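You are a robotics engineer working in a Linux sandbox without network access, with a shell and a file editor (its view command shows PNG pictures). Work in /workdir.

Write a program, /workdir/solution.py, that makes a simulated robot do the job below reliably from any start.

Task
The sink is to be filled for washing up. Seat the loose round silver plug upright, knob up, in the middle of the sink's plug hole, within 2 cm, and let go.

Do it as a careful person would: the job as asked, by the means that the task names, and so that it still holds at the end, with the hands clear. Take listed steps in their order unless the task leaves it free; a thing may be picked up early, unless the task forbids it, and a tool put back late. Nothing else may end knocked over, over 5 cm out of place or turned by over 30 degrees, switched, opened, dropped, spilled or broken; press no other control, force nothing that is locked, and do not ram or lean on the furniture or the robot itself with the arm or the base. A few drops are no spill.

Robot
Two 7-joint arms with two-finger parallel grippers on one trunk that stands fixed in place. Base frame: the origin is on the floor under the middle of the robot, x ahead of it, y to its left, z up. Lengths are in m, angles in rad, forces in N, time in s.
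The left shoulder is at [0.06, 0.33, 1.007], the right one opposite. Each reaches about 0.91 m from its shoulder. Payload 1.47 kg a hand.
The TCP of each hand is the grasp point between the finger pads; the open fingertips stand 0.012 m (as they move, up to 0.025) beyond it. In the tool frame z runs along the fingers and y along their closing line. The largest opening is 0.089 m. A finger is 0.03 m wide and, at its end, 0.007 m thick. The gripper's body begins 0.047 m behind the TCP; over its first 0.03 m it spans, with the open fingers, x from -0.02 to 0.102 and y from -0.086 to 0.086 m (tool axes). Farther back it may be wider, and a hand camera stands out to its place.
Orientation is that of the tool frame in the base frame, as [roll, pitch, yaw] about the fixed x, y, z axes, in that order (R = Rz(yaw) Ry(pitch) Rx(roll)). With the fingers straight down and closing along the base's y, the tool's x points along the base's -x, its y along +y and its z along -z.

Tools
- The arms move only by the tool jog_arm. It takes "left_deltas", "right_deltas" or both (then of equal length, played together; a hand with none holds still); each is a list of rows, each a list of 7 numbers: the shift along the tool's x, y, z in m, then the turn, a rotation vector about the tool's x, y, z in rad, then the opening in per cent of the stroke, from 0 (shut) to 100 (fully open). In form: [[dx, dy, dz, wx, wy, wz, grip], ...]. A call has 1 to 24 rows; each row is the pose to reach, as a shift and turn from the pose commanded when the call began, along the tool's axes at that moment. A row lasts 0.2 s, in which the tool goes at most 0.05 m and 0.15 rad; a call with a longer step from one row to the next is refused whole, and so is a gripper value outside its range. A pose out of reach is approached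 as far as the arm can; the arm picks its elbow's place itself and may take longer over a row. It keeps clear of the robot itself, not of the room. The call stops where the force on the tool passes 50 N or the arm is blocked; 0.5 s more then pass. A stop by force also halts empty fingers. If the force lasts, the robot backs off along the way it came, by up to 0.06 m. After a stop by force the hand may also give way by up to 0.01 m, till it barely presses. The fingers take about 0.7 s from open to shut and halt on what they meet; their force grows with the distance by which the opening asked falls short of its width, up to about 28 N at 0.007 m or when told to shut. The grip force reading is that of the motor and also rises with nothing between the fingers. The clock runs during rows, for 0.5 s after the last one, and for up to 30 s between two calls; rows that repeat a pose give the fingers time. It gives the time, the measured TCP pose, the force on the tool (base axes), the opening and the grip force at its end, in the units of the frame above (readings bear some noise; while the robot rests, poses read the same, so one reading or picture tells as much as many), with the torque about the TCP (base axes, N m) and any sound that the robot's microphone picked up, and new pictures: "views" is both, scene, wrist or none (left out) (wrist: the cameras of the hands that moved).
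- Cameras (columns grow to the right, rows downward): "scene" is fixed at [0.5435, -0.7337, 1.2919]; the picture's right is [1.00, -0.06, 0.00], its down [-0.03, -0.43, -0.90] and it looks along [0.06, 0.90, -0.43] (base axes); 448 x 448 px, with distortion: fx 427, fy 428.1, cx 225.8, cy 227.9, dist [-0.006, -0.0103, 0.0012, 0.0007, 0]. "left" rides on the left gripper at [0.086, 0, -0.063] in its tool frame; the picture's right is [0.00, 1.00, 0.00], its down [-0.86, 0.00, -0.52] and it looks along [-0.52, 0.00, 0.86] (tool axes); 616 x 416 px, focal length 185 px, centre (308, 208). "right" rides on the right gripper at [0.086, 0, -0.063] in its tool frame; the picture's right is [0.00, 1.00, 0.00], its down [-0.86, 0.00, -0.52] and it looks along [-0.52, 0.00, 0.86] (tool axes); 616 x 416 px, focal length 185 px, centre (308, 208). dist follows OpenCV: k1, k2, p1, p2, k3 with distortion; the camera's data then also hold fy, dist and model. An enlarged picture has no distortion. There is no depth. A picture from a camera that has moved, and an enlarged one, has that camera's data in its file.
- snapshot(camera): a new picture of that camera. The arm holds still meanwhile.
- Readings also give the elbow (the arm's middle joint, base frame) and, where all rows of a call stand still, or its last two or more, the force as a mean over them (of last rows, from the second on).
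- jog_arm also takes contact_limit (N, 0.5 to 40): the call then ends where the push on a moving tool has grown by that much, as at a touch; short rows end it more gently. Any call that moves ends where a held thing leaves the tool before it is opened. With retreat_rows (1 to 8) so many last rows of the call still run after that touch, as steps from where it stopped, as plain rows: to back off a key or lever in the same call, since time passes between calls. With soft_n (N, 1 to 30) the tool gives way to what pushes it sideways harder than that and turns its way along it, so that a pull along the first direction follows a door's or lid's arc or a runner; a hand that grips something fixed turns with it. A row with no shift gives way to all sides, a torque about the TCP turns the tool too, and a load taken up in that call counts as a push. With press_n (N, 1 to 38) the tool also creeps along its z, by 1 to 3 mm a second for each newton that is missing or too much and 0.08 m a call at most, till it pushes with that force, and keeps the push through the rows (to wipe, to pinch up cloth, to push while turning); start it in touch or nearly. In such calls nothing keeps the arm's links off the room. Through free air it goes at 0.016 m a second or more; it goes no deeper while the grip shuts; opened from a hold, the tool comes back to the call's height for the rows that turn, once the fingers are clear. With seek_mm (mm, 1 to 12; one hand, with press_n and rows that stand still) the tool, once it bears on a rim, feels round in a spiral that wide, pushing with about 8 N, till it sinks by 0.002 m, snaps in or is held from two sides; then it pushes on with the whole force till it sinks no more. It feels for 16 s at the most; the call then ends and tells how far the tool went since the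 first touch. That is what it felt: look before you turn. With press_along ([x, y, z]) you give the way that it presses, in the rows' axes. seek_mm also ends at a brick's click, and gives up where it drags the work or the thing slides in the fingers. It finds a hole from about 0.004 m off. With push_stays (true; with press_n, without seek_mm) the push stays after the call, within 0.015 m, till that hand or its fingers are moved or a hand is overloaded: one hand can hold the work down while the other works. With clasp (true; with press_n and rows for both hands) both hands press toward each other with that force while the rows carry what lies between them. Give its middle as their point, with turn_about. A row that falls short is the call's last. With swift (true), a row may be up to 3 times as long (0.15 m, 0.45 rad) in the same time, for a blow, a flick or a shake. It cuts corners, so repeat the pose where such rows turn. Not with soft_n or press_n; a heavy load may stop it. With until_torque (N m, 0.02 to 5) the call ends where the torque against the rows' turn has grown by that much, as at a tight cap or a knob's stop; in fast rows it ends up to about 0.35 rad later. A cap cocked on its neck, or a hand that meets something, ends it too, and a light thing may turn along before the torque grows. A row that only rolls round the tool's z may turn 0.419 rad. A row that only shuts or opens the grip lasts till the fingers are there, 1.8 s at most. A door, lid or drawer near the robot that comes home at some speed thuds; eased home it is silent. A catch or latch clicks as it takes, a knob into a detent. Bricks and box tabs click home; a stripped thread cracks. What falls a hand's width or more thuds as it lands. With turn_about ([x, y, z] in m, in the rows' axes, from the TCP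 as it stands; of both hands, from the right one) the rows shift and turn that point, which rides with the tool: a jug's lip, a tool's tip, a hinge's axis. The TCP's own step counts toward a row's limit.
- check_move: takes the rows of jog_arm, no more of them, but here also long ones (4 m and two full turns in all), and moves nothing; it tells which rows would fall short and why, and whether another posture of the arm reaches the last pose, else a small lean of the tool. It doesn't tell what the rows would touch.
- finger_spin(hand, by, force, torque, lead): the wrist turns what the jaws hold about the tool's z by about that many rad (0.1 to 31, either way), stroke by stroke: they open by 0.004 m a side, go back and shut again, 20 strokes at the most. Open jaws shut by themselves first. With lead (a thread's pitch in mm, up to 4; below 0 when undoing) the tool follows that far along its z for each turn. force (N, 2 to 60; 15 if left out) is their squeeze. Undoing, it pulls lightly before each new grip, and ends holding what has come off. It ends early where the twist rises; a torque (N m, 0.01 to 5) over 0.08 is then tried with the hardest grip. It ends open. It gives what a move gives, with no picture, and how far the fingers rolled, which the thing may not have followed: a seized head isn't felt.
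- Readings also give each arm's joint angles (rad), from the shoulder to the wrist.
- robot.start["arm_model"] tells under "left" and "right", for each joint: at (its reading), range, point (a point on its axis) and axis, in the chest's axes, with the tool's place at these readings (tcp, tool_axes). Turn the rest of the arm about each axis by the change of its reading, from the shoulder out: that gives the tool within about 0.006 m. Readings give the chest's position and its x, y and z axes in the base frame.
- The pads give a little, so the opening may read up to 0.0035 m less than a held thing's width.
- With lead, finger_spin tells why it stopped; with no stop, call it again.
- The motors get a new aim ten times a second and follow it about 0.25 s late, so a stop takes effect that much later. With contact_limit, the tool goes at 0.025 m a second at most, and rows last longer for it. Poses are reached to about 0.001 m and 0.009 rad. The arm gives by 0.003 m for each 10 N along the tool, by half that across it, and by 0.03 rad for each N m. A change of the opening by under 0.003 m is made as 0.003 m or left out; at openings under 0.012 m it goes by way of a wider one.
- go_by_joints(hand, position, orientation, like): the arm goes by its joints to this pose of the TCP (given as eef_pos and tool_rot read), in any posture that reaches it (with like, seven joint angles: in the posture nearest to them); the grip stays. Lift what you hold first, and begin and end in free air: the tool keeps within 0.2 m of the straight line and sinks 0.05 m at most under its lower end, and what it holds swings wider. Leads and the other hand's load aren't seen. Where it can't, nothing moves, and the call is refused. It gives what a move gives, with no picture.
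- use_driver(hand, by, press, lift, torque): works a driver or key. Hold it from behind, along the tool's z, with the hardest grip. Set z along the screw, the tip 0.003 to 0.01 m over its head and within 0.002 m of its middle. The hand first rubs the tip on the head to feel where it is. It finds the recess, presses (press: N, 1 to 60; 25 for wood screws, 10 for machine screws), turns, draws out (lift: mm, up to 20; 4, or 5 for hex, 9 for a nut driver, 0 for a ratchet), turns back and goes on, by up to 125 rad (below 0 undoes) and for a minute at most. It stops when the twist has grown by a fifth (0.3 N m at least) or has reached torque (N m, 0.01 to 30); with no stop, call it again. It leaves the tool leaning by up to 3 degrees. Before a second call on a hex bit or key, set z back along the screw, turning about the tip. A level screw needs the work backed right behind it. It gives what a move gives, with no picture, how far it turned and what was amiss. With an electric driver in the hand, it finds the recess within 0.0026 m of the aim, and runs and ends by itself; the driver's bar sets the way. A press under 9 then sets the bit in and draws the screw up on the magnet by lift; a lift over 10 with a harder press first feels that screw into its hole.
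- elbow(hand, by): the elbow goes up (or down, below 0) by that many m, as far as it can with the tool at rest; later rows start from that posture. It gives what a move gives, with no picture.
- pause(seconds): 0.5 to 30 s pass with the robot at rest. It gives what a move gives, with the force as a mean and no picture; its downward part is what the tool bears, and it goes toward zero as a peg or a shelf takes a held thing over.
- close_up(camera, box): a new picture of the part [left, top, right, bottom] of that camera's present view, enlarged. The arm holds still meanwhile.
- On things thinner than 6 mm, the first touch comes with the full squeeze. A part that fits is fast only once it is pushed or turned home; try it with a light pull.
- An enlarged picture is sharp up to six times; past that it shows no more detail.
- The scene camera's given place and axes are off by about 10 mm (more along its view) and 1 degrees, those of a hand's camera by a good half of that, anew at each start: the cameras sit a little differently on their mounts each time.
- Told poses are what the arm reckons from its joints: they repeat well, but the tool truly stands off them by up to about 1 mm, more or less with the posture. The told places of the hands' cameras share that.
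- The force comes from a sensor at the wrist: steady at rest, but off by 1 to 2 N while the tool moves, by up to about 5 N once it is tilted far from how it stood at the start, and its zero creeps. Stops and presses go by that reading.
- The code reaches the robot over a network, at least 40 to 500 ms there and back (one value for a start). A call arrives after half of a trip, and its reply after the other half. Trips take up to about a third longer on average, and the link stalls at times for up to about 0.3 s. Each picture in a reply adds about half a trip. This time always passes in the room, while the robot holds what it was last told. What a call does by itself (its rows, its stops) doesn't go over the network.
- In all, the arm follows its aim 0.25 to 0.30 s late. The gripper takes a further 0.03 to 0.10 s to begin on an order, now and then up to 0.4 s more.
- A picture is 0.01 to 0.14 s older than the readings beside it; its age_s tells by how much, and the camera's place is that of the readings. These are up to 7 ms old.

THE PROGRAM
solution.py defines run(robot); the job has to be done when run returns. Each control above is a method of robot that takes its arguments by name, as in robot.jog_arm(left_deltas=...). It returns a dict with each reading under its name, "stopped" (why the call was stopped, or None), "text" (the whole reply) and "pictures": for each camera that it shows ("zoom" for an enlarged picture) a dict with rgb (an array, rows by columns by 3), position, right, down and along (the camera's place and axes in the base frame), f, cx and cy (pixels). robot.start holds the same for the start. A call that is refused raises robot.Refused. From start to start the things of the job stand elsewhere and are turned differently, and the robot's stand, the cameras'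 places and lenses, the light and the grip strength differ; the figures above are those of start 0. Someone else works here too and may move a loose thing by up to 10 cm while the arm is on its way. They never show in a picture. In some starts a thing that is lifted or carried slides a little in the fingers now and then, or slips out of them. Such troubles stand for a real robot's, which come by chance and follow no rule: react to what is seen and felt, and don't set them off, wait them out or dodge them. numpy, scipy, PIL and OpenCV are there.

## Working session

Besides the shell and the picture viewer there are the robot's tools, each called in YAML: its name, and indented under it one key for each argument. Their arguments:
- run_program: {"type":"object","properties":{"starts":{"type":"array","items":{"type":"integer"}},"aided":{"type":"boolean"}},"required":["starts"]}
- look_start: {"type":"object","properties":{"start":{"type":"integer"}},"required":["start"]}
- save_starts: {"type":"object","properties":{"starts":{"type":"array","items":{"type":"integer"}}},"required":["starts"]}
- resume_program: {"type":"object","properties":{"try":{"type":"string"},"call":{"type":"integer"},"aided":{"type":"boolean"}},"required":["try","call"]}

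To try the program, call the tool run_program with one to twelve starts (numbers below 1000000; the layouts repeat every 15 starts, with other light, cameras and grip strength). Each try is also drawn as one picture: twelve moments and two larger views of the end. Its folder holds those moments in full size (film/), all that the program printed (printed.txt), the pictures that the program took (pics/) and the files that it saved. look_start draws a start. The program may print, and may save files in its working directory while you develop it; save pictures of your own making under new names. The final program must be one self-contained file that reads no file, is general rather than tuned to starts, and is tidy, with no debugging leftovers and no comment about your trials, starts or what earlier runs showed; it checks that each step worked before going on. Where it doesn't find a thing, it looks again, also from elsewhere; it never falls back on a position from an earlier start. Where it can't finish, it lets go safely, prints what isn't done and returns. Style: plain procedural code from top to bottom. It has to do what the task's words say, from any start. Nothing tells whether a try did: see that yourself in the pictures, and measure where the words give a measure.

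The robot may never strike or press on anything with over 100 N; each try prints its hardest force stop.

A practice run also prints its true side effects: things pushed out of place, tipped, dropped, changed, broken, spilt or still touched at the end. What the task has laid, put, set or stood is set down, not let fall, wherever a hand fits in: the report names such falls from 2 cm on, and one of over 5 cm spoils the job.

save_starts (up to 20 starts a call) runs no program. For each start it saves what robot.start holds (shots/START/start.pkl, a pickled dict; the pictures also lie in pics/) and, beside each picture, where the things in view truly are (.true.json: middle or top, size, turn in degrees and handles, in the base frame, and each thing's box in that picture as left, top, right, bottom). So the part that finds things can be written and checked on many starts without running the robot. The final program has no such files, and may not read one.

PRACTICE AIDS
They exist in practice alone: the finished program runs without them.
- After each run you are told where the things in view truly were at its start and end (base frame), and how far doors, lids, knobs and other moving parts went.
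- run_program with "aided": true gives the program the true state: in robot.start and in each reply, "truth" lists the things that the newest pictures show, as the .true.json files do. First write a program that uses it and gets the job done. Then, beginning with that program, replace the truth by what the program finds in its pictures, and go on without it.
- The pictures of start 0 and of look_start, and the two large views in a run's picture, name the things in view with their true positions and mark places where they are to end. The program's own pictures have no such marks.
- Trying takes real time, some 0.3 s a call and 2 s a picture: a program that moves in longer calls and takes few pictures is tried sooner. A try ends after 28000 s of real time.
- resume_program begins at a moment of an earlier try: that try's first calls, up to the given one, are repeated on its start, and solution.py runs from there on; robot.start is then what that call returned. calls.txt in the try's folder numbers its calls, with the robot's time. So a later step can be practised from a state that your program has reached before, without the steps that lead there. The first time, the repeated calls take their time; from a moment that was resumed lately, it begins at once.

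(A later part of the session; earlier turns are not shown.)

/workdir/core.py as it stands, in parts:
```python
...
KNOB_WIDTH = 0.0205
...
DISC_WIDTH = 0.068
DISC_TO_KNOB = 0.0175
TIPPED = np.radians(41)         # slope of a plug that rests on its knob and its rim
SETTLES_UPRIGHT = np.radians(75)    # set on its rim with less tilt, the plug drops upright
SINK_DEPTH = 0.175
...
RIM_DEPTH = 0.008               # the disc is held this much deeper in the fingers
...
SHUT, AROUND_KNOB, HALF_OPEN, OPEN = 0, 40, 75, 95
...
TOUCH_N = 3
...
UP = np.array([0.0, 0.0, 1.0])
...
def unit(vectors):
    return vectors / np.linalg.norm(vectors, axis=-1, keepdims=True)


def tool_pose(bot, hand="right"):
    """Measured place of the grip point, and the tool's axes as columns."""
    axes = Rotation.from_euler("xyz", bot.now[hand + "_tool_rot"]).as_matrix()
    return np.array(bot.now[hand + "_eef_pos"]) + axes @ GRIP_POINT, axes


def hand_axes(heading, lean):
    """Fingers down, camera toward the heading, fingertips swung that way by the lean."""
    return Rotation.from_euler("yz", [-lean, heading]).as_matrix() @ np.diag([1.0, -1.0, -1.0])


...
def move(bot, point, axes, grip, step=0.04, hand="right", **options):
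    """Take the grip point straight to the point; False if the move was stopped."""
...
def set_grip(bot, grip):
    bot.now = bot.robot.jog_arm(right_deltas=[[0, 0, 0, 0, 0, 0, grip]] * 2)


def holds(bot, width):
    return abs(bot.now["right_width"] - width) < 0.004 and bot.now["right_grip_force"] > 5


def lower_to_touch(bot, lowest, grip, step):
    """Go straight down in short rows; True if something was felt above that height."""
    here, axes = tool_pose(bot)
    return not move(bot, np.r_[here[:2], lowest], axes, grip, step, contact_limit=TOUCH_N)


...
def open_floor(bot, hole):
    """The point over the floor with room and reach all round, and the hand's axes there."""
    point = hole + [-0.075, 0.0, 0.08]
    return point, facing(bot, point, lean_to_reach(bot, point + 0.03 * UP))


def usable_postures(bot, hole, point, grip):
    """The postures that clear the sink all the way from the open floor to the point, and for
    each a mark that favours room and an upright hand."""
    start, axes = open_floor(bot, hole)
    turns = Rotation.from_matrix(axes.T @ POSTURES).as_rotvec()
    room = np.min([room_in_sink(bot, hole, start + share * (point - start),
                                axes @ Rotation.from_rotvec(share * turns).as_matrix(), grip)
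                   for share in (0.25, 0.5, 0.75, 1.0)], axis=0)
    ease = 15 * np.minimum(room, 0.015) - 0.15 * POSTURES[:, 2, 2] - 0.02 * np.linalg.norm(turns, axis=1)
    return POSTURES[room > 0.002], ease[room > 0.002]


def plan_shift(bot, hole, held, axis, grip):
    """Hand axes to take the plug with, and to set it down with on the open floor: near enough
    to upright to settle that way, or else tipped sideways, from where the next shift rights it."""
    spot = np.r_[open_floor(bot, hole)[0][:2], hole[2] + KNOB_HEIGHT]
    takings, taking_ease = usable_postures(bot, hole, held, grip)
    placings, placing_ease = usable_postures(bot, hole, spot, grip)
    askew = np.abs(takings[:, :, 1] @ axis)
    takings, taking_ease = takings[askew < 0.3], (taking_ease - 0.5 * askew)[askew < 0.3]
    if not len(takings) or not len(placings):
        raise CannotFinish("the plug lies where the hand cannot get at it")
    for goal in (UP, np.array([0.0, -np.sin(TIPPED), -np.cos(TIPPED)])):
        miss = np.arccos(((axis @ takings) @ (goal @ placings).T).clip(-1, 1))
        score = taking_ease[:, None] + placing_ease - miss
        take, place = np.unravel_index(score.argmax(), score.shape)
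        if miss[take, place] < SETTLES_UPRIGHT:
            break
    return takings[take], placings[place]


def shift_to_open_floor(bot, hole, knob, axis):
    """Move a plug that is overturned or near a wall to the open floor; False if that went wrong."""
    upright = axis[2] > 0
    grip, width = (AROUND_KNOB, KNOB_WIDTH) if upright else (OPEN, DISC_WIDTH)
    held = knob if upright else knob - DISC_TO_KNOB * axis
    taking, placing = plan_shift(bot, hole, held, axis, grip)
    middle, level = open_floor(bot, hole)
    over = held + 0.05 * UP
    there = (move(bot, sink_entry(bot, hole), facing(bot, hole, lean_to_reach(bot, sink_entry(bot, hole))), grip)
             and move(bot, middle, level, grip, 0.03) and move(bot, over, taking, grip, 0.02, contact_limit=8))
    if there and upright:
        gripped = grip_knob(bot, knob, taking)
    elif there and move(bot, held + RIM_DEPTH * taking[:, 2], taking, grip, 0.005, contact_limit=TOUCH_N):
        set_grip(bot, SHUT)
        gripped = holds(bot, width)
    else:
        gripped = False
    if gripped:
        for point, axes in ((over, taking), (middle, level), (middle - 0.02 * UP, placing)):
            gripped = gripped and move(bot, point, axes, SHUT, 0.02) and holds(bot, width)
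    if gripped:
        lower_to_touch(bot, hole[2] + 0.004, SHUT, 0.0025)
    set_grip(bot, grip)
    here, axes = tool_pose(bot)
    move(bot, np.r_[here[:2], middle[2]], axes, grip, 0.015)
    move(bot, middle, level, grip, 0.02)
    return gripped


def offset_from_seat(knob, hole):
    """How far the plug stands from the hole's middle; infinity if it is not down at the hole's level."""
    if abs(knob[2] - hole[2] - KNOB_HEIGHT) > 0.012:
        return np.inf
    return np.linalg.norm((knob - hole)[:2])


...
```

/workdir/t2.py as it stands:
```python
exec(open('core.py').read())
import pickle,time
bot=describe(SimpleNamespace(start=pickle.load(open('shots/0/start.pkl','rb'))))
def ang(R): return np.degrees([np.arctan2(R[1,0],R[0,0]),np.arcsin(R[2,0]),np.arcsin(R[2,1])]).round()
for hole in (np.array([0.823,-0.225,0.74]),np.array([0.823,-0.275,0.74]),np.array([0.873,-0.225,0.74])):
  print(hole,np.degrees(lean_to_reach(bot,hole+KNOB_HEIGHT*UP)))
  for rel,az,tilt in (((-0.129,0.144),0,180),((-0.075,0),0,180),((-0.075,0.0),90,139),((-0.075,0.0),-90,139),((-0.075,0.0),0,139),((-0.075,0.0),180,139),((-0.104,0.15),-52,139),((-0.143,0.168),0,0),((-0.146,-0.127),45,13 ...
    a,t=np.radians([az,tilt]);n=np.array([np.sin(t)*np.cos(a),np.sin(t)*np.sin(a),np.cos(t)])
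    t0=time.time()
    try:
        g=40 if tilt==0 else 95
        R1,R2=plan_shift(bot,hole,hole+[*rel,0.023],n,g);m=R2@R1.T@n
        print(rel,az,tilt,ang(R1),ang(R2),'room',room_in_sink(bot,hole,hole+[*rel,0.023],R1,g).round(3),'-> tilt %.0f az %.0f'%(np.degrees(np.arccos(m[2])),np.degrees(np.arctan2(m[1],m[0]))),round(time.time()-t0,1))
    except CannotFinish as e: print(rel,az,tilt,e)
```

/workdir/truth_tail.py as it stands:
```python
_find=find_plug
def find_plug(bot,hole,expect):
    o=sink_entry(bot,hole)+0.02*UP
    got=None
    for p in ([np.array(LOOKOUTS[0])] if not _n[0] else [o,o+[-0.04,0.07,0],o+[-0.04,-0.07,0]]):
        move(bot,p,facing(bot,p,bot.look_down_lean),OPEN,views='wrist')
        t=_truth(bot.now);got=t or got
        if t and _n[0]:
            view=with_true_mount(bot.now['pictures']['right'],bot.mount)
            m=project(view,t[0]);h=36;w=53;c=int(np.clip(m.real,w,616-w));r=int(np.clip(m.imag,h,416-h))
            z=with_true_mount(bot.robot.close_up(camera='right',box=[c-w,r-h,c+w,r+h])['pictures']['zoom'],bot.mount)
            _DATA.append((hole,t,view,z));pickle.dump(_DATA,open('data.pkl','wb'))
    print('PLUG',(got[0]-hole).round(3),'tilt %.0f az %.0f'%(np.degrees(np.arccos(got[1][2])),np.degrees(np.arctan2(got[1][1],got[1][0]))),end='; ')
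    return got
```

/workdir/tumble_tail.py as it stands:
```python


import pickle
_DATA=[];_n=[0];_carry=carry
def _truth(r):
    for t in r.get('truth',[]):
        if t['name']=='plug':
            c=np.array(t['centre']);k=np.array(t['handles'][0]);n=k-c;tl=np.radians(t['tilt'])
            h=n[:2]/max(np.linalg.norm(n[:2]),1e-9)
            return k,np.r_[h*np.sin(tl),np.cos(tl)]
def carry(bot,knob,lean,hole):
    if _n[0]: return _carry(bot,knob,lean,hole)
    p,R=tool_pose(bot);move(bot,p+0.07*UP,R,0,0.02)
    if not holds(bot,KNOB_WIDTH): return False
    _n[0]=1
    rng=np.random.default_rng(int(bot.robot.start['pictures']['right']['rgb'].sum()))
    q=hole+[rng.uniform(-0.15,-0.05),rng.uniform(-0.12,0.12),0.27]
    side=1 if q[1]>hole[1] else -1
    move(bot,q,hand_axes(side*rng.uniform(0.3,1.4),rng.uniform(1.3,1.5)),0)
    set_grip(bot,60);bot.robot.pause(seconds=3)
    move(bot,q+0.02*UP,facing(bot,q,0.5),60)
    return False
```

```bash
cd /workdir && python3 - <<'E'
s=open('core.py').read()
def rep(a,b):
    global s
    assert s.count(a)==1,a
    s=s.replace(a,b)
rep("point = hole + [-0.075, 0.0, 0.08]","point = hole + [-0.075, -0.04, 0.08]")
rep("np.array([0.0, -np.sin(TIPPED), -np.cos(TIPPED)])","np.array([0.0, np.sin(TIPPED), -np.cos(TIPPED)])")
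rep("SETTLES_UPRIGHT = np.radians(75)    # set on its rim with less tilt, the plug drops upright","ROLLS_UPRIGHT = np.radians(84)  # set on its rim with less tilt, the plug can be rolled upright")
rep("SETTLES_UPRIGHT","ROLLS_UPRIGHT")
rep("ease = 15 * np.minimum(room, 0.015) - 0.15 *","ease = 25 * np.minimum(room, 0.015) - 0.15 *")
a=s.index('def shift_to_open_floor(');b=s.index('def offset_from_seat(')
s=s[:a]+'''def grip_rim(bot, disc, axes):
    """Lower the fingers either side of the overturned plug's disc, and shut them."""
    if not move(bot, disc + RIM_DEPTH * axes[:, 2], axes, OPEN, 0.005, contact_limit=TOUCH_N):
        return False
    set_grip(bot, SHUT)
    return holds(bot, DISC_WIDTH)


def shift_to_open_floor(bot, hole, knob, axis):
    """Move a plug that is overturned or near a wall to the open floor; False if that went wrong."""
    if axis[2] > 0:
        take, held, grip, width = grip_knob, knob, AROUND_KNOB, KNOB_WIDTH
    else:
        take, held, grip, width = grip_rim, knob - DISC_TO_KNOB * axis, OPEN, DISC_WIDTH
    taking, placing = plan_shift(bot, hole, held, axis, grip)
    turned = placing @ taking.T @ axis
    on_edge = 0 < turned[2] < 0.9
    roll = -0.03 * unit(turned * [1, 1, 0]) if on_edge else np.zeros(3)
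    middle, level = open_floor(bot, hole)
    over = held + 0.05 * UP
    going = (move(bot, middle, level, grip, 0.03)
             and move(bot, over, taking, grip, 0.02, contact_limit=8)
             and take(bot, held, taking))
    for point, axes in ((over, taking), (middle, level), (middle - roll - 0.02 * UP, placing)):
        going = going and move(bot, point, axes, SHUT, 0.02) and holds(bot, width)
    if going:
        lower_to_touch(bot, hole[2] + 0.004, SHUT, 0.0025)
    if going and on_edge:
        move(bot, tool_pose(bot)[0] + roll - 0.01 * UP, placing, SHUT, 0.003, contact_limit=25)
    set_grip(bot, grip)
    here, axes = tool_pose(bot)
    move(bot, np.r_[here[:2], middle[2]], axes, grip, 0.015)
    move(bot, middle, level, grip, 0.02)
    return going


'''+s[b:]
open('core.py','w').write(s)
t=open('tumble_tail.py').read()
t=t.replace("rng.uniform(-0.12,0.12),0.27]","rng.uniform(-0.12,0.12),0.38]").replace("rng.uniform(1.3,1.5)","rng.uniform(1.85,2.1)").replace("    move(bot,q,hand_axes(side","    move(bot,q,R,0)\n    move(bot,q,hand_axes(side")
open('tumble_tail.py','w').write(t)
E
python3 t2.py 2>/dev/null; cat core.py tumble_tail.py truth_tail.py log_tail.py > solution.py
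```

```text
[ 0.823 -0.225  0.74 ] 13.500000000000005
(-0.129, 0.144) 0 180 [-46. -16.   0.] [83. 24. -4.] room 0.021 -> tilt 140 az 89 0.3
(-0.075, 0) 0 180 [ 6. 16.  0.] [-72. -24. -11.] room 0.04 -> tilt 138 az 91 0.5
(-0.075, 0.0) 90 139 [-89.  40.  -6.] [ 92. -36.   3.] room 0.027 -> tilt 63 az -87 0.3
(-0.075, 0.0) -90 139 [-89. -28.   0.] [-37.  40.  24.] room 0.017 -> tilt 68 az -50 0.3
(-0.075, 0.0) 0 139 [-20. -16. -27.] [-37.  40.  24.] room 0.016 -> tilt 81 az -59 0.3
(-0.075, 0.0) 180 139 [-11.  28.  18.] [ 92. -36.   3.] room 0.018 -> tilt 77 az -87 0.3
(-0.104, 0.15) -52 139 [-54. -28.  -7.] [-37.  40.  24.] room 0.025 -> tilt 68 az -50 0.2
(-0.143, 0.168) 0 0 [-54. -16.   0.] [-72. -16.   0.] room 0.019 -> tilt nan az 113 0.2
(-0.146, -0.127) 45 139 [ 32. -32.  14.] [-123.   40.  -21.] room 0.014 -> tilt 59 az -101 0.2
[ 0.823 -0.275  0.74 ] 12.500000000000004
(-0.129, 0.144) 0 180 [-46. -16.   0.] [83. 24. -4.] room 0.021 -> tilt 140 az 89 0.3
(-0.075, 0) 0 180 [-3. 16.  0.] [-72. -24. -11.] room 0.04 -> tilt 138 az 91 0.5
(-0.075, 0.0) 90 139 [100. -36.   0.] [-37.  40.  27.] room 0.015 -> tilt 58 az -53 0.3
(-0.075, 0.0) -90 139 [-89. -28.   0.] [-37.  40.  27.] room 0.019 -> tilt 67 az -51 0.3
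(-0.075, 0.0) 0 139 [-3.  0. -4.] [92.  0.  0.] room 0.042 -> tilt 139 az 90 0.3
(-0.075, 0.0) 180 139 [-11.  28.  18.] [ 92. -36.   3.] room 0.015 -> tilt 77 az -87 0.2
(-0.104, 0.15) -52 139 [-46. -28. -11.] [-37.  40.  27.] room 0.024 -> tilt 63 az -58 0.2
(-0.143, 0.168) 0 0 [-54. -16.   0.] [-72. -16.   0.] room 0.019 -> tilt nan az 113 0.2
(-0.146, -0.127) 45 139 [ 32. -32.  10.] [-132.   40.  -24.] room 0.016 -> tilt 59 az -110 0.2
[ 0.873 -0.225  0.74 ] 26.500000000000025
(-0.129, 0.144) 0 180 [-37.  -8. -12.] [152.   8.  24.] room 0.014 -> tilt 141 az 85 0.3
(-0.075, 0) 0 180 [-20.  28.   0.] [-63.  -8. -20.] room 0.016 -> tilt 139 az 89 0.3
(-0.075, 0.0) 90 139 [100. -28.  14.] [-63.  40.   3.] room 0.017 -> tilt 72 az -65 0.2
(-0.075, 0.0) -90 139 [-89. -20. -11.] [-63.  40.   3.] room 0.018 -> tilt 78 az -72 0.2
(-0.075, 0.0) 0 139 [6. 8. 4.] [100.   8.   8.] room 0.041 -> tilt 138 az 90 0.2
(-0.075, 0.0) 180 139 [ 6.  8. -4.] [-80.   8.  -8.] room 0.041 -> tilt 138 az 90 0.2
(-0.104, 0.15) -52 139 [-63. -12. -12.] [100. -12.  12.] room 0.013 -> tilt 139 az 89 0.2
(-0.143, 0.168) 0 0 [-46. -12.  -8.] [-89. -12.  -8.] room 0.014 -> tilt 0 az -79 0.2
(-0.146, -0.127) 45 139 [32. -8. -4.] [100.  -8.  20.] room 0.013 -> tilt 139 az 89 0.2
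```

run_program:
  starts: [0,1,5,8,2,20]
  aided: true

```text
start 0: the program ran to its end; ended at 64 s after 32 calls; force stops 0; side effects: wash sink drain1 plug was dropped, not set down; picture: runs/017_start0/film.png
truly, at the start (base frame, m): plug middle [0.655, 0.069, 0.925], turned 0.0 degrees; kitchen sink plug hole top [0.823, -0.225, 0.74], turned -90.0 degrees; microwave door middle [0.708, 0.556, 0.991], turned to 0.0 degrees (shut 0.0, open 100.0); microwave power dial middle [0.68, 0.326, 1.044], turned to 180.0 degrees (shut 0.0, open 180.0); microwave timer dial middle [0.68, 0.326, 0.947], turned to -0.0 degrees (shut 0.0, open 300.0)
truly, at the end (base frame, m): plug middle [0.931, -0.335, 0.753], turned 54.0 degrees; kitchen sink plug hole top [0.823, -0.225, 0.74], turned -90.0 degrees; microwave door middle [0.708, 0.556, 0.991], turned to 0.0 degrees (shut 0.0, open 100.0); tub of dish soap middle [0.745, -0.605, 0.932], turned 0.0 degrees; microwave power dial middle [0.68, 0.326, 1.044], turned to 180.0 degrees (shut 0.0, open 180.0); sponge middle [0.628, -0.69, 0.926]; microwave timer dial middle [0.68, 0.326, 0.947], turned to -0.0 degrees (shut 0.0, open 300.0)
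truly, parts that move: microwave door turns from 0 (shut) to 100 (open) degrees: 0 at the start, 0 to 0 on the way, 0 at the end; microwave power dial turns from 0 (shut) to 180 (open) degrees: 180 at the start, 180 to 180 on the way, 180 at the end; microwave timer dial turns from 0 (shut) to 300 (open) degrees: -0 at the start, -0 to -0 on the way, -0 at the end; tap spout turns from 0 (shut) to 60 (open) degrees: 60 at the start, 60 to 60 on the way, 60 at the end; tap lever turns from 0 (shut) to 40 (open) degrees: 0 at the start, 0 to 0 on the way, 0 at the end
PLUG [-0.168  0.296  0.193] tilt 3 az 90; grip True dz -4.5; [NOTE 41.1 ['right hand out of reach, approached as far as the arm can: row 9 (row 9: the arm is stretched; short by 0.025 m and 0.0 rad)']] [NOTE 47.5 ['heard: thud']] carry False 55.2 [ 0.747 -0.264  1.141]; The plug slipped from the fingers; looking again.
PLUG [ 0.108 -0.109  0.021] tilt 0 az 0; Not done: the plug is not seated, because the plug lies where the hand cannot get at it.

start 1: the program ran to its end; ended at 176 s after 84 calls; force stops 0; side effects: none; picture: runs/017_start1/film.png
truly, at the start (base frame, m): plug middle [0.655, 0.019, 0.925], turned 0.0 degrees; kitchen sink plug hole top [0.823, -0.275, 0.74], turned -90.0 degrees; microwave power dial middle [0.68, 0.276, 1.044], turned to 180.0 degrees (shut 0.0, open 180.0); microwave timer dial middle [0.68, 0.276, 0.947], turned to -0.0 degrees (shut 0.0, open 300.0)
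truly, at the end (base frame, m): plug middle [0.825, -0.277, 0.754], turned -29.0 degrees; kitchen sink plug hole top [0.823, -0.275, 0.74], turned -90.0 degrees; tap spout middle [0.989, -0.342, 1.182], turned to 60.0 degrees (shut 0.0, open 60.0); microwave power dial middle [0.68, 0.276, 1.044], turned to 180.0 degrees (shut 0.0, open 180.0); microwave door middle [0.708, 0.506, 0.991], turned to 0.0 degrees (shut 0.0, open 100.0); microwave timer dial middle [0.68, 0.276, 0.947], turned to -0.0 degrees (shut 0.0, open 300.0)
truly, parts that move: microwave power dial turns from 0 (shut) to 180 (open) degrees: 180 at the start, 180 to 180 on the way, 180 at the end; microwave timer dial turns from 0 (shut) to 300 (open) degrees: -0 at the start, -0 to -0 on the way, -0 at the end; microwave door turns from 0 (shut) to 100 (open) degrees: 0 at the start, 0 to 0 on the way, 0 at the end; tap spout turns from 0 (shut) to 60 (open) degrees: 60 at the start, 60 to 60 on the way, 60 at the end; tap lever turns from 0 (shut) to 40 (open) degrees: 0 at the start, 0 to 0 on the way, 0 at the end
PLUG [-0.17   0.296  0.192] tilt 3 az 90; grip True dz -5.4; [NOTE 46.5 ['right hand out of reach, approached as far as the arm can: row 6 (row 6: the arm is stretched; short by 0.025 m and 0.0 rad)', '] carry False 61.0 [ 0.74  -0.197  1.142]; The plug slipped from the fingers; looking again.
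PLUG [-0.022  0.032  0.02 ] tilt 0 az 0; grip True dz -5.3; carry False 96.0 [ 0.804 -0.244  0.789]; The plug slipped from the fingers; looking again.
PLUG [-0.02   0.031  0.02 ] tilt 0 az 0; The plug is not where it was seen, or the way to it is blocked; looking again.
PLUG [ 0.018 -0.015  0.02 ] tilt 0 az 0; grip True dz -4.2; carry True 158.4 ; PLUG [ 0.    -0.001  0.021] tilt 0 az 0; Done: the plug stands knob up, 1 mm from the middle of the plug hole.

start 5: the program ran to its end; ended at 67 s after 32 calls; force stops 0; side effects: wash sink drain1 plug tipped; wash sink drain1 plug was dropped, not set down; picture: runs/017_start5/film.png
truly, at the start (base frame, m): plug middle [0.705, 0.069, 0.925], turned 0.0 degrees; kitchen sink plug hole top [0.873, -0.225, 0.74], turned -90.0 degrees; microwave door middle [0.758, 0.556, 0.991], turned to 0.0 degrees (shut 0.0, open 100.0); microwave power dial middle [0.73, 0.326, 1.044], turned to 180.0 degrees (shut 0.0, open 180.0)
truly, at the end (base frame, m): plug middle [0.822, -0.05, 0.757], turned -107.0 degrees; kitchen sink plug hole top [0.873, -0.225, 0.74], turned -90.0 degrees; tap lever middle [1.078, -0.285, 0.982], turned to 0.0 degrees (shut 0.0, open 40.0); tap spout middle [1.039, -0.292, 1.182], turned to 60.0 degrees (shut 0.0, open 60.0); microwave door middle [0.758, 0.556, 0.991], turned to 0.0 degrees (shut 0.0, open 100.0); sponge middle [0.678, -0.69, 0.926]; microwave power dial middle [0.73, 0.326, 1.044], turned to 180.0 degrees (shut 0.0, open 180.0)
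truly, parts that move: microwave door turns from 0 (shut) to 100 (open) degrees: 0 at the start, 0 to 0 on the way, 0 at the end; microwave power dial turns from 0 (shut) to 180 (open) degrees: 180 at the start, 180 to 180 on the way, 180 at the end; microwave timer dial turns from 0 (shut) to 300 (open) degrees: -0 at the start, -0 to -0 on the way, -0 at the end; tap lever turns from 0 (shut) to 40 (open) degrees: 0 at the start, 0 to 0 on the way, 0 at the end; tap spout turns from 0 (shut) to 60 (open) degrees: 60 at the start, 60 to 60 on the way, 60 at the end
PLUG [-0.169  0.295  0.194] tilt 3 az 90; grip True dz -3.6; [NOTE 49.2 ['heard: thud']] carry False 57.1 [ 0.771 -0.116  1.14 ]; The plug slipped from the fingers; looking again.
[NOTE 58.8 ['right hand out of reach, approached as far as the arm can: row 1 (row 1: the arm is stretched; short by 0.003 m and 0.0 rad)']] PLUG [-0.056  0.171  0.01 ] tilt 139 az -135; Not done: the plug is not seated, because the plug lies where the hand cannot get at it.

start 8: the program ran to its end; ended at 228 s after 131 calls; force stops 0; side effects: wash sink drain1 plug tipped; wash sink drain1 plug was dropped, not set down; picture: runs/017_start8/film.png
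truly, at the start (base frame, m): plug middle [0.705, 0.069, 0.925], turned 0.0 degrees; kitchen sink plug hole top [0.873, -0.225, 0.74], turned -90.0 degrees; microwave power dial middle [0.73, 0.326, 1.044], turned to 180.0 degrees (shut 0.0, open 180.0); microwave timer dial middle [0.73, 0.326, 0.947], turned to -0.0 degrees (shut 0.0, open 300.0)
truly, at the end (base frame, m): plug middle [0.783, -0.256, 0.757], turned 23.0 degrees; kitchen sink plug hole top [0.873, -0.225, 0.74], turned -90.0 degrees; microwave power dial middle [0.73, 0.326, 1.044], turned to 180.0 degrees (shut 0.0, open 180.0); tub of dish soap middle [0.868, -0.69, 0.932], turned 0.0 degrees; microwave timer dial middle [0.73, 0.326, 0.947], turned to -0.0 degrees (shut 0.0, open 300.0)
truly, parts that move: microwave power dial turns from 0 (shut) to 180 (open) degrees: 180 at the start, 180 to 180 on the way, 180 at the end; microwave timer dial turns from 0 (shut) to 300 (open) degrees: -0 at the start, -0 to -0 on the way, -0 at the end; tap lever turns from 0 (shut) to 40 (open) degrees: 0 at the start, 0 to 0 on the way, 0 at the end; right sink unit sink cupboard door turns from 0 (shut) to 94 (open) degrees: 0 at the start, 0 to 0 on the way, 0 at the end; left sink unit sink cupboard door turns from 0 (shut) to 94 (open) degrees: 0 at the start, 0 to 0 on the way, 0 at the end
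 dz -3.5; [NOTE 49.4 ['heard: thud']] carry False 56.5 [ 0.772 -0.195  1.139]; The plug slipped from the fingers; looking again.
[NOTE 58.0 ['right hand out of reach, approached as far as the arm can: row 4 (row 4: the arm is stretched; short by 0.011 m and 0.0 rad)']] PLUG [-0.086 -0.026  0.011] tilt 139 az 51; plan [ 66. -20.  19.] [-63.  40.   3.] to 81; shift False; The plug could not be shifted in the sink; looking again.
[NOTE 83.9 ['right hand out of reach, approached as far as the arm can: row 2 (row 2: the arm is stretched; short by 0.019 m and 0.0 rad)']] PLUG [-0.086 -0.026  0.011] tilt 139 az 51; plan [ 66. -20.  19.] [-63.  40.   3.] to 81; shift False; The plug could not be shifted in the sink; looking again.
[NOTE 108.6 ['right hand out of reach, approached as far as the arm can: row 2 (row 2: the arm is stretched; short by 0.02 m and 0.0 rad)']] PLUG [-0.086 -0.026  0.011] tilt 139 az 51; plan [ 66. -20.  19.] [-63.  40.   3.] to 81; shift False; The plug could not be shifted in the sink; looking again.
[NOTE 132.6 ['right hand out of reach, approached as far as the arm can: row 2 (row 2: the arm is stretched; short by 0.019 m and 0.0 rad)']] PLUG [-0.086 -0.026  0.011] tilt 139 az 51; plan [ 66. -20.  19.] [-63.  40.   3.] to 81; shift False; The plug could not be shifted in the sink; looking again.
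[NOTE 155.6 ['right hand out of reach, approached as far as the arm can: row 2 (row 2: the arm is stretched; short by 0.019 m and 0.0 rad)']] PLUG [-0.086 -0.026  0.011] tilt 139 az 51; plan [ 66. -20.  19.] [-63.  40.   3.] to 81; shift False; The plug could not be shifted in the sink; looking again.
[NOTE 178.6 ['right hand out of reach, approached as far as the arm can: row 2 (row 2: the arm is stretched; short by 0.021 m and 0.0 rad)']] PLUG [-0.086 -0.026  0.011] tilt 139 az 51; plan [ 66. -20.  19.] [-63.  40.   3.] to 81; shift False; The plug could not be shifted in the sink; looking again.
[NOTE 199.8 ['right hand out of reach, approached as far as the arm can: row 2 (row 2: the arm is stretched; short by 0.019 m and 0.0 rad)']] PLUG [-0.086 -0.026  0.011] tilt 139 az 51; plan [ 66. -20.  19.] [-63.  40.   3.] to 81; shift False; The plug could not be shifted in the sink; looking again.
[NOTE 223.0 ['right hand out of reach, approached as far as the arm can: row 2 (row 2: the arm is stretched; short by 0.018 m and 0.0 rad)']] PLUG [-0.086 -0.026  0.011] tilt 139 az 51; Not done: the plug is not in the plug hole after several attempts.

start 2: the program ran to its end; ended at 140 s after 74 calls; force stops 0; side effects: none; picture: runs/017_start2/film.png
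truly, at the start (base frame, m): plug middle [0.655, 0.069, 0.925], turned 0.0 degrees; kitchen sink plug hole top [0.823, -0.225, 0.74], turned -90.0 degrees; microwave power dial middle [0.68, 0.326, 1.044], turned to 180.0 degrees (shut 0.0, open 180.0); microwave timer dial middle [0.68, 0.326, 0.947], turned to -0.0 degrees (shut 0.0, open 300.0)
truly, at the end (base frame, m): plug middle [0.824, -0.225, 0.754], turned 173.0 degrees; kitchen sink plug hole top [0.823, -0.225, 0.74], turned -90.0 degrees; tap spout middle [0.989, -0.292, 1.182], turned to 60.0 degrees (shut 0.0, open 60.0); tub of dish soap middle [0.747, -0.605, 0.932], turned 0.0 degrees; microwave power dial middle [0.68, 0.326, 1.044], turned to 180.0 degrees (shut 0.0, open 180.0); sponge middle [0.628, -0.69, 0.926]; microwave timer dial middle [0.68, 0.326, 0.947], turned to -0.0 degrees (shut 0.0, open 300.0); microwave door middle [0.708, 0.556, 0.991], turned to 0.0 degrees (shut 0.0, open 100.0)
truly, parts that move: microwave power dial turns from 0 (shut) to 180 (open) degrees: 180 at the start, 180 to 180 on the way, 180 at the end; microwave timer dial turns from 0 (shut) to 300 (open) degrees: -0 at the start, -0 to -0 on the way, -0 at the end; microwave door turns from 0 (shut) to 100 (open) degrees: 0 at the start, 0 to 0 on the way, 0 at the end; tap spout turns from 0 (shut) to 60 (open) degrees: 60 at the start, 60 to 60 on the way, 60 at the end; tap lever turns from 0 (shut) to 40 (open) degrees: 0 at the start, 0 to 0 on the way, 0 at the end; left sink unit sink cupboard door turns from 0 (shut) to 94 (open) degrees: 0 at the start, 0 to 0 on the way, 0 at the end; right sink unit sink cupboard door turns from 0 (shut) to 94 (open) degrees: 0 at the start, 0 to 0 on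 the way, 0 at the end
PLUG [-0.168  0.296  0.195] tilt 3 az 90; grip True dz -5.3; [NOTE 42.1 ['heard: thud']] carry False 49.0 [ 0.679 -0.126  1.139]; The plug slipped from the fingers; looking again.
PLUG [-0.079  0.159  0.023] tilt 0 az 0; plan [-89. -12.  -0.] [ 74. -12.   0.] to 0; grip True dz -3.7; shift True; PLUG [-0.075 -0.04   0.023] tilt 0 az 0; grip True dz -5.0; carry True 124.9 ; PLUG [0.001 0.001 0.024] tilt 0 az 0; Done: the plug stands knob up, 1 mm from the middle of the plug hole.

start 20: the program ran to its end; ended at 186 s after 106 calls; force stops 0; side effects: none; picture: runs/017_start20/film.png
truly, at the start (base frame, m): plug middle [0.705, 0.069, 0.925], turned 0.0 degrees; kitchen sink plug hole top [0.873, -0.225, 0.74], turned -90.0 degrees; microwave door middle [0.758, 0.556, 0.991], turned to 0.0 degrees (shut 0.0, open 100.0); microwave power dial middle [0.73, 0.326, 1.044], turned to 180.0 degrees (shut 0.0, open 180.0)
truly, at the end (base frame, m): plug middle [0.873, -0.224, 0.754], turned -170.0 degrees; kitchen sink plug hole top [0.873, -0.225, 0.74], turned -90.0 degrees; tap lever middle [1.078, -0.285, 0.982], turned to 0.0 degrees (shut 0.0, open 40.0); tap spout middle [1.039, -0.292, 1.182], turned to 60.0 degrees (shut 0.0, open 60.0); microwave door middle [0.758, 0.556, 0.991], turned to 0.0 degrees (shut 0.0, open 100.0); sponge middle [0.678, -0.69, 0.926]; microwave power dial middle [0.73, 0.326, 1.044], turned to 180.0 degrees (shut 0.0, open 180.0)
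truly, parts that move: microwave door turns from 0 (shut) to 100 (open) degrees: 0 at the start, 0 to 0 on the way, 0 at the end; microwave power dial turns from 0 (shut) to 180 (open) degrees: 180 at the start, 180 to 180 on the way, 180 at the end; microwave timer dial turns from 0 (shut) to 300 (open) degrees: -0 at the start, -0 to -0 on the way, -0 at the end; tap lever turns from 0 (shut) to 40 (open) degrees: 0 at the start, 0 to 0 on the way, 0 at the end; tap spout turns from 0 (shut) to 60 (open) degrees: 60 at the start, 60 to 60 on the way, 60 at the end; left sink unit sink cupboard door turns from 0 (shut) to 94 (open) degrees: 0 at the start, 0 to 0 on the way, 0 at the end; right sink unit sink cupboard door turns from 0 (shut) to 94 (open) degrees: 0 at the start, 0 to 0 on the way, 0 at the end
PLUG [-0.168  0.295  0.193] tilt 3 az 90; grip True dz -2.5; [NOTE 39.0 ['heard: thud']] carry False 46.5 [ 0.748 -0.113  1.141]; The plug slipped from the fingers; looking again.
[NOTE 47.9 ['right hand out of reach, approached as far as the arm can: row 4 (row 4: the arm is stretched; short by 0.01 m and 0.0 rad)']] PLUG [-0.128  0.111  0.021] tilt 0 az 0; plan [49.  8. -0.] [6. 8. 0.] to 0; grip True dz -6.4; shift True; [NOTE 90.0 ['right hand out of reach, approached as far as the arm can: row 2 (row 2: the arm is stretched; short by 0.024 m and 0.0 rad)']] PLUG [-0.074 -0.039  0.021] tilt 0 az 0; The plug is not where it was seen, or the way to it is blocked; looking again.
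PLUG [-0.135 -0.067  0.021] tilt 0 az 0; solution.py:653: RuntimeWarning: invalid value encountered in arccos
  _wrap('plan_shift',lambda a,o:print('plan',_ang(o[0]),_ang(o[1]),'to %.0f'%np.degrees(np.arccos((o[1]@o[0].T@a[3])[2])),end='; '))
plan [117.  16.   0.] [ 6. 16.  0.] to nan; grip True dz -5.5; shift True; [NOTE 146.3 ['right hand out of reach, approached as far as the arm can: row 2 (row 2: the arm is stretched; short by 0.024 m and 0.0 rad)']] PLUG [-0.075 -0.039  0.021] tilt 0 az 0; grip True dz -2.4; carry True 172.2 ; PLUG [-0.     0.001  0.022] tilt 0 az 0; Done: the plug stands knob up, 1 mm from the middle of the plug hole.
```

```bash
cd /workdir && grep -v "^  fit" runs/017_start8/log.txt | cut -c1-330 | sed -n 21,29p
```

```text
jog_arm 5 60.5 [0.8182, -0.2328, 1.0131] [3.136, -0.544, 0.131] F [0.2, 0.6, 0.1] w 0.0844 0.1 [0.086, 0.66, 0.066, 1.196, -0.065, 0.744, 0.031] []
jog_arm 3 62.9 [0.7783, -0.1624, 1.0116] [-3.138, -0.539, 0.224] F [0.7, 0.7, 0.7] w 0.0844 0.1 [0.155, 0.55, 0.099, 1.375, -0.079, 0.679, 0.049] []
jog_arm 4 65.4 [0.7784, -0.3004, 1.0122] [-3.14, -0.541, 0.044] F [0.7, 0.4, 0.1] w 0.0844 0.1 [0.007, 0.475, 0.042, 1.487, -0.028, 0.637, 0.012] []
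jog_arm 6 68.8 [0.7994, -0.2664, 0.8385] [-3.138, -0.176, 0.084] F [0.4, 0.4, 0.2] w 0.0844 0.2 [0.063, 1.012, 0.045, 0.923, -0.04, 1.03, 0.016] []
jog_arm 10 71.7 [0.7789, -0.2481, 0.8275] [2.793, 0.356, 1.146] F [0.4, 0.1, -0.3] w 0.0844 0.2 [0.276, 1.052, -0.047, 0.909, -0.492, 1.157, -0.761] []
jog_arm 12 75.0 [0.78, -0.251, 0.773] [2.791, 0.349, 1.15] F [0.9, 0.1, 0.2] w 0.0844 0.1 [0.267, 1.127, -0.054, 0.929, -0.503, 1.065, -0.723] ["stopped in row 12 (right hand): the force on the tool changed by as much as was asked; the commanded pose now lies on the row's line, as far along as the tool got"]
jog_arm 2 76.9 [0.7801, -0.2511, 0.7729] [2.793, 0.349, 1.15] F [0.3, -0.2, 1.5] w 0.0848 0.0 [0.267, 1.129, -0.054, 0.929, -0.503, 1.065, -0.724] []
jog_arm 5 78.6 [0.7797, -0.2507, 0.8333] [2.791, 0.349, 1.15] F [0.9, 0.0, -0.5] w 0.0844 0.1 [0.269, 1.037, -0.045, 0.925, -0.49, 1.15, -0.77] []
jog_arm 10 81.3 [0.7992, -0.265, 0.8375] [-3.138, -0.176, 0.089] F [0.4, 0.7, 0.2] w 0.0844 0.1 [0.068, 1.012, 0.038, 0.925, -0.033, 1.028, 0.009] []
```

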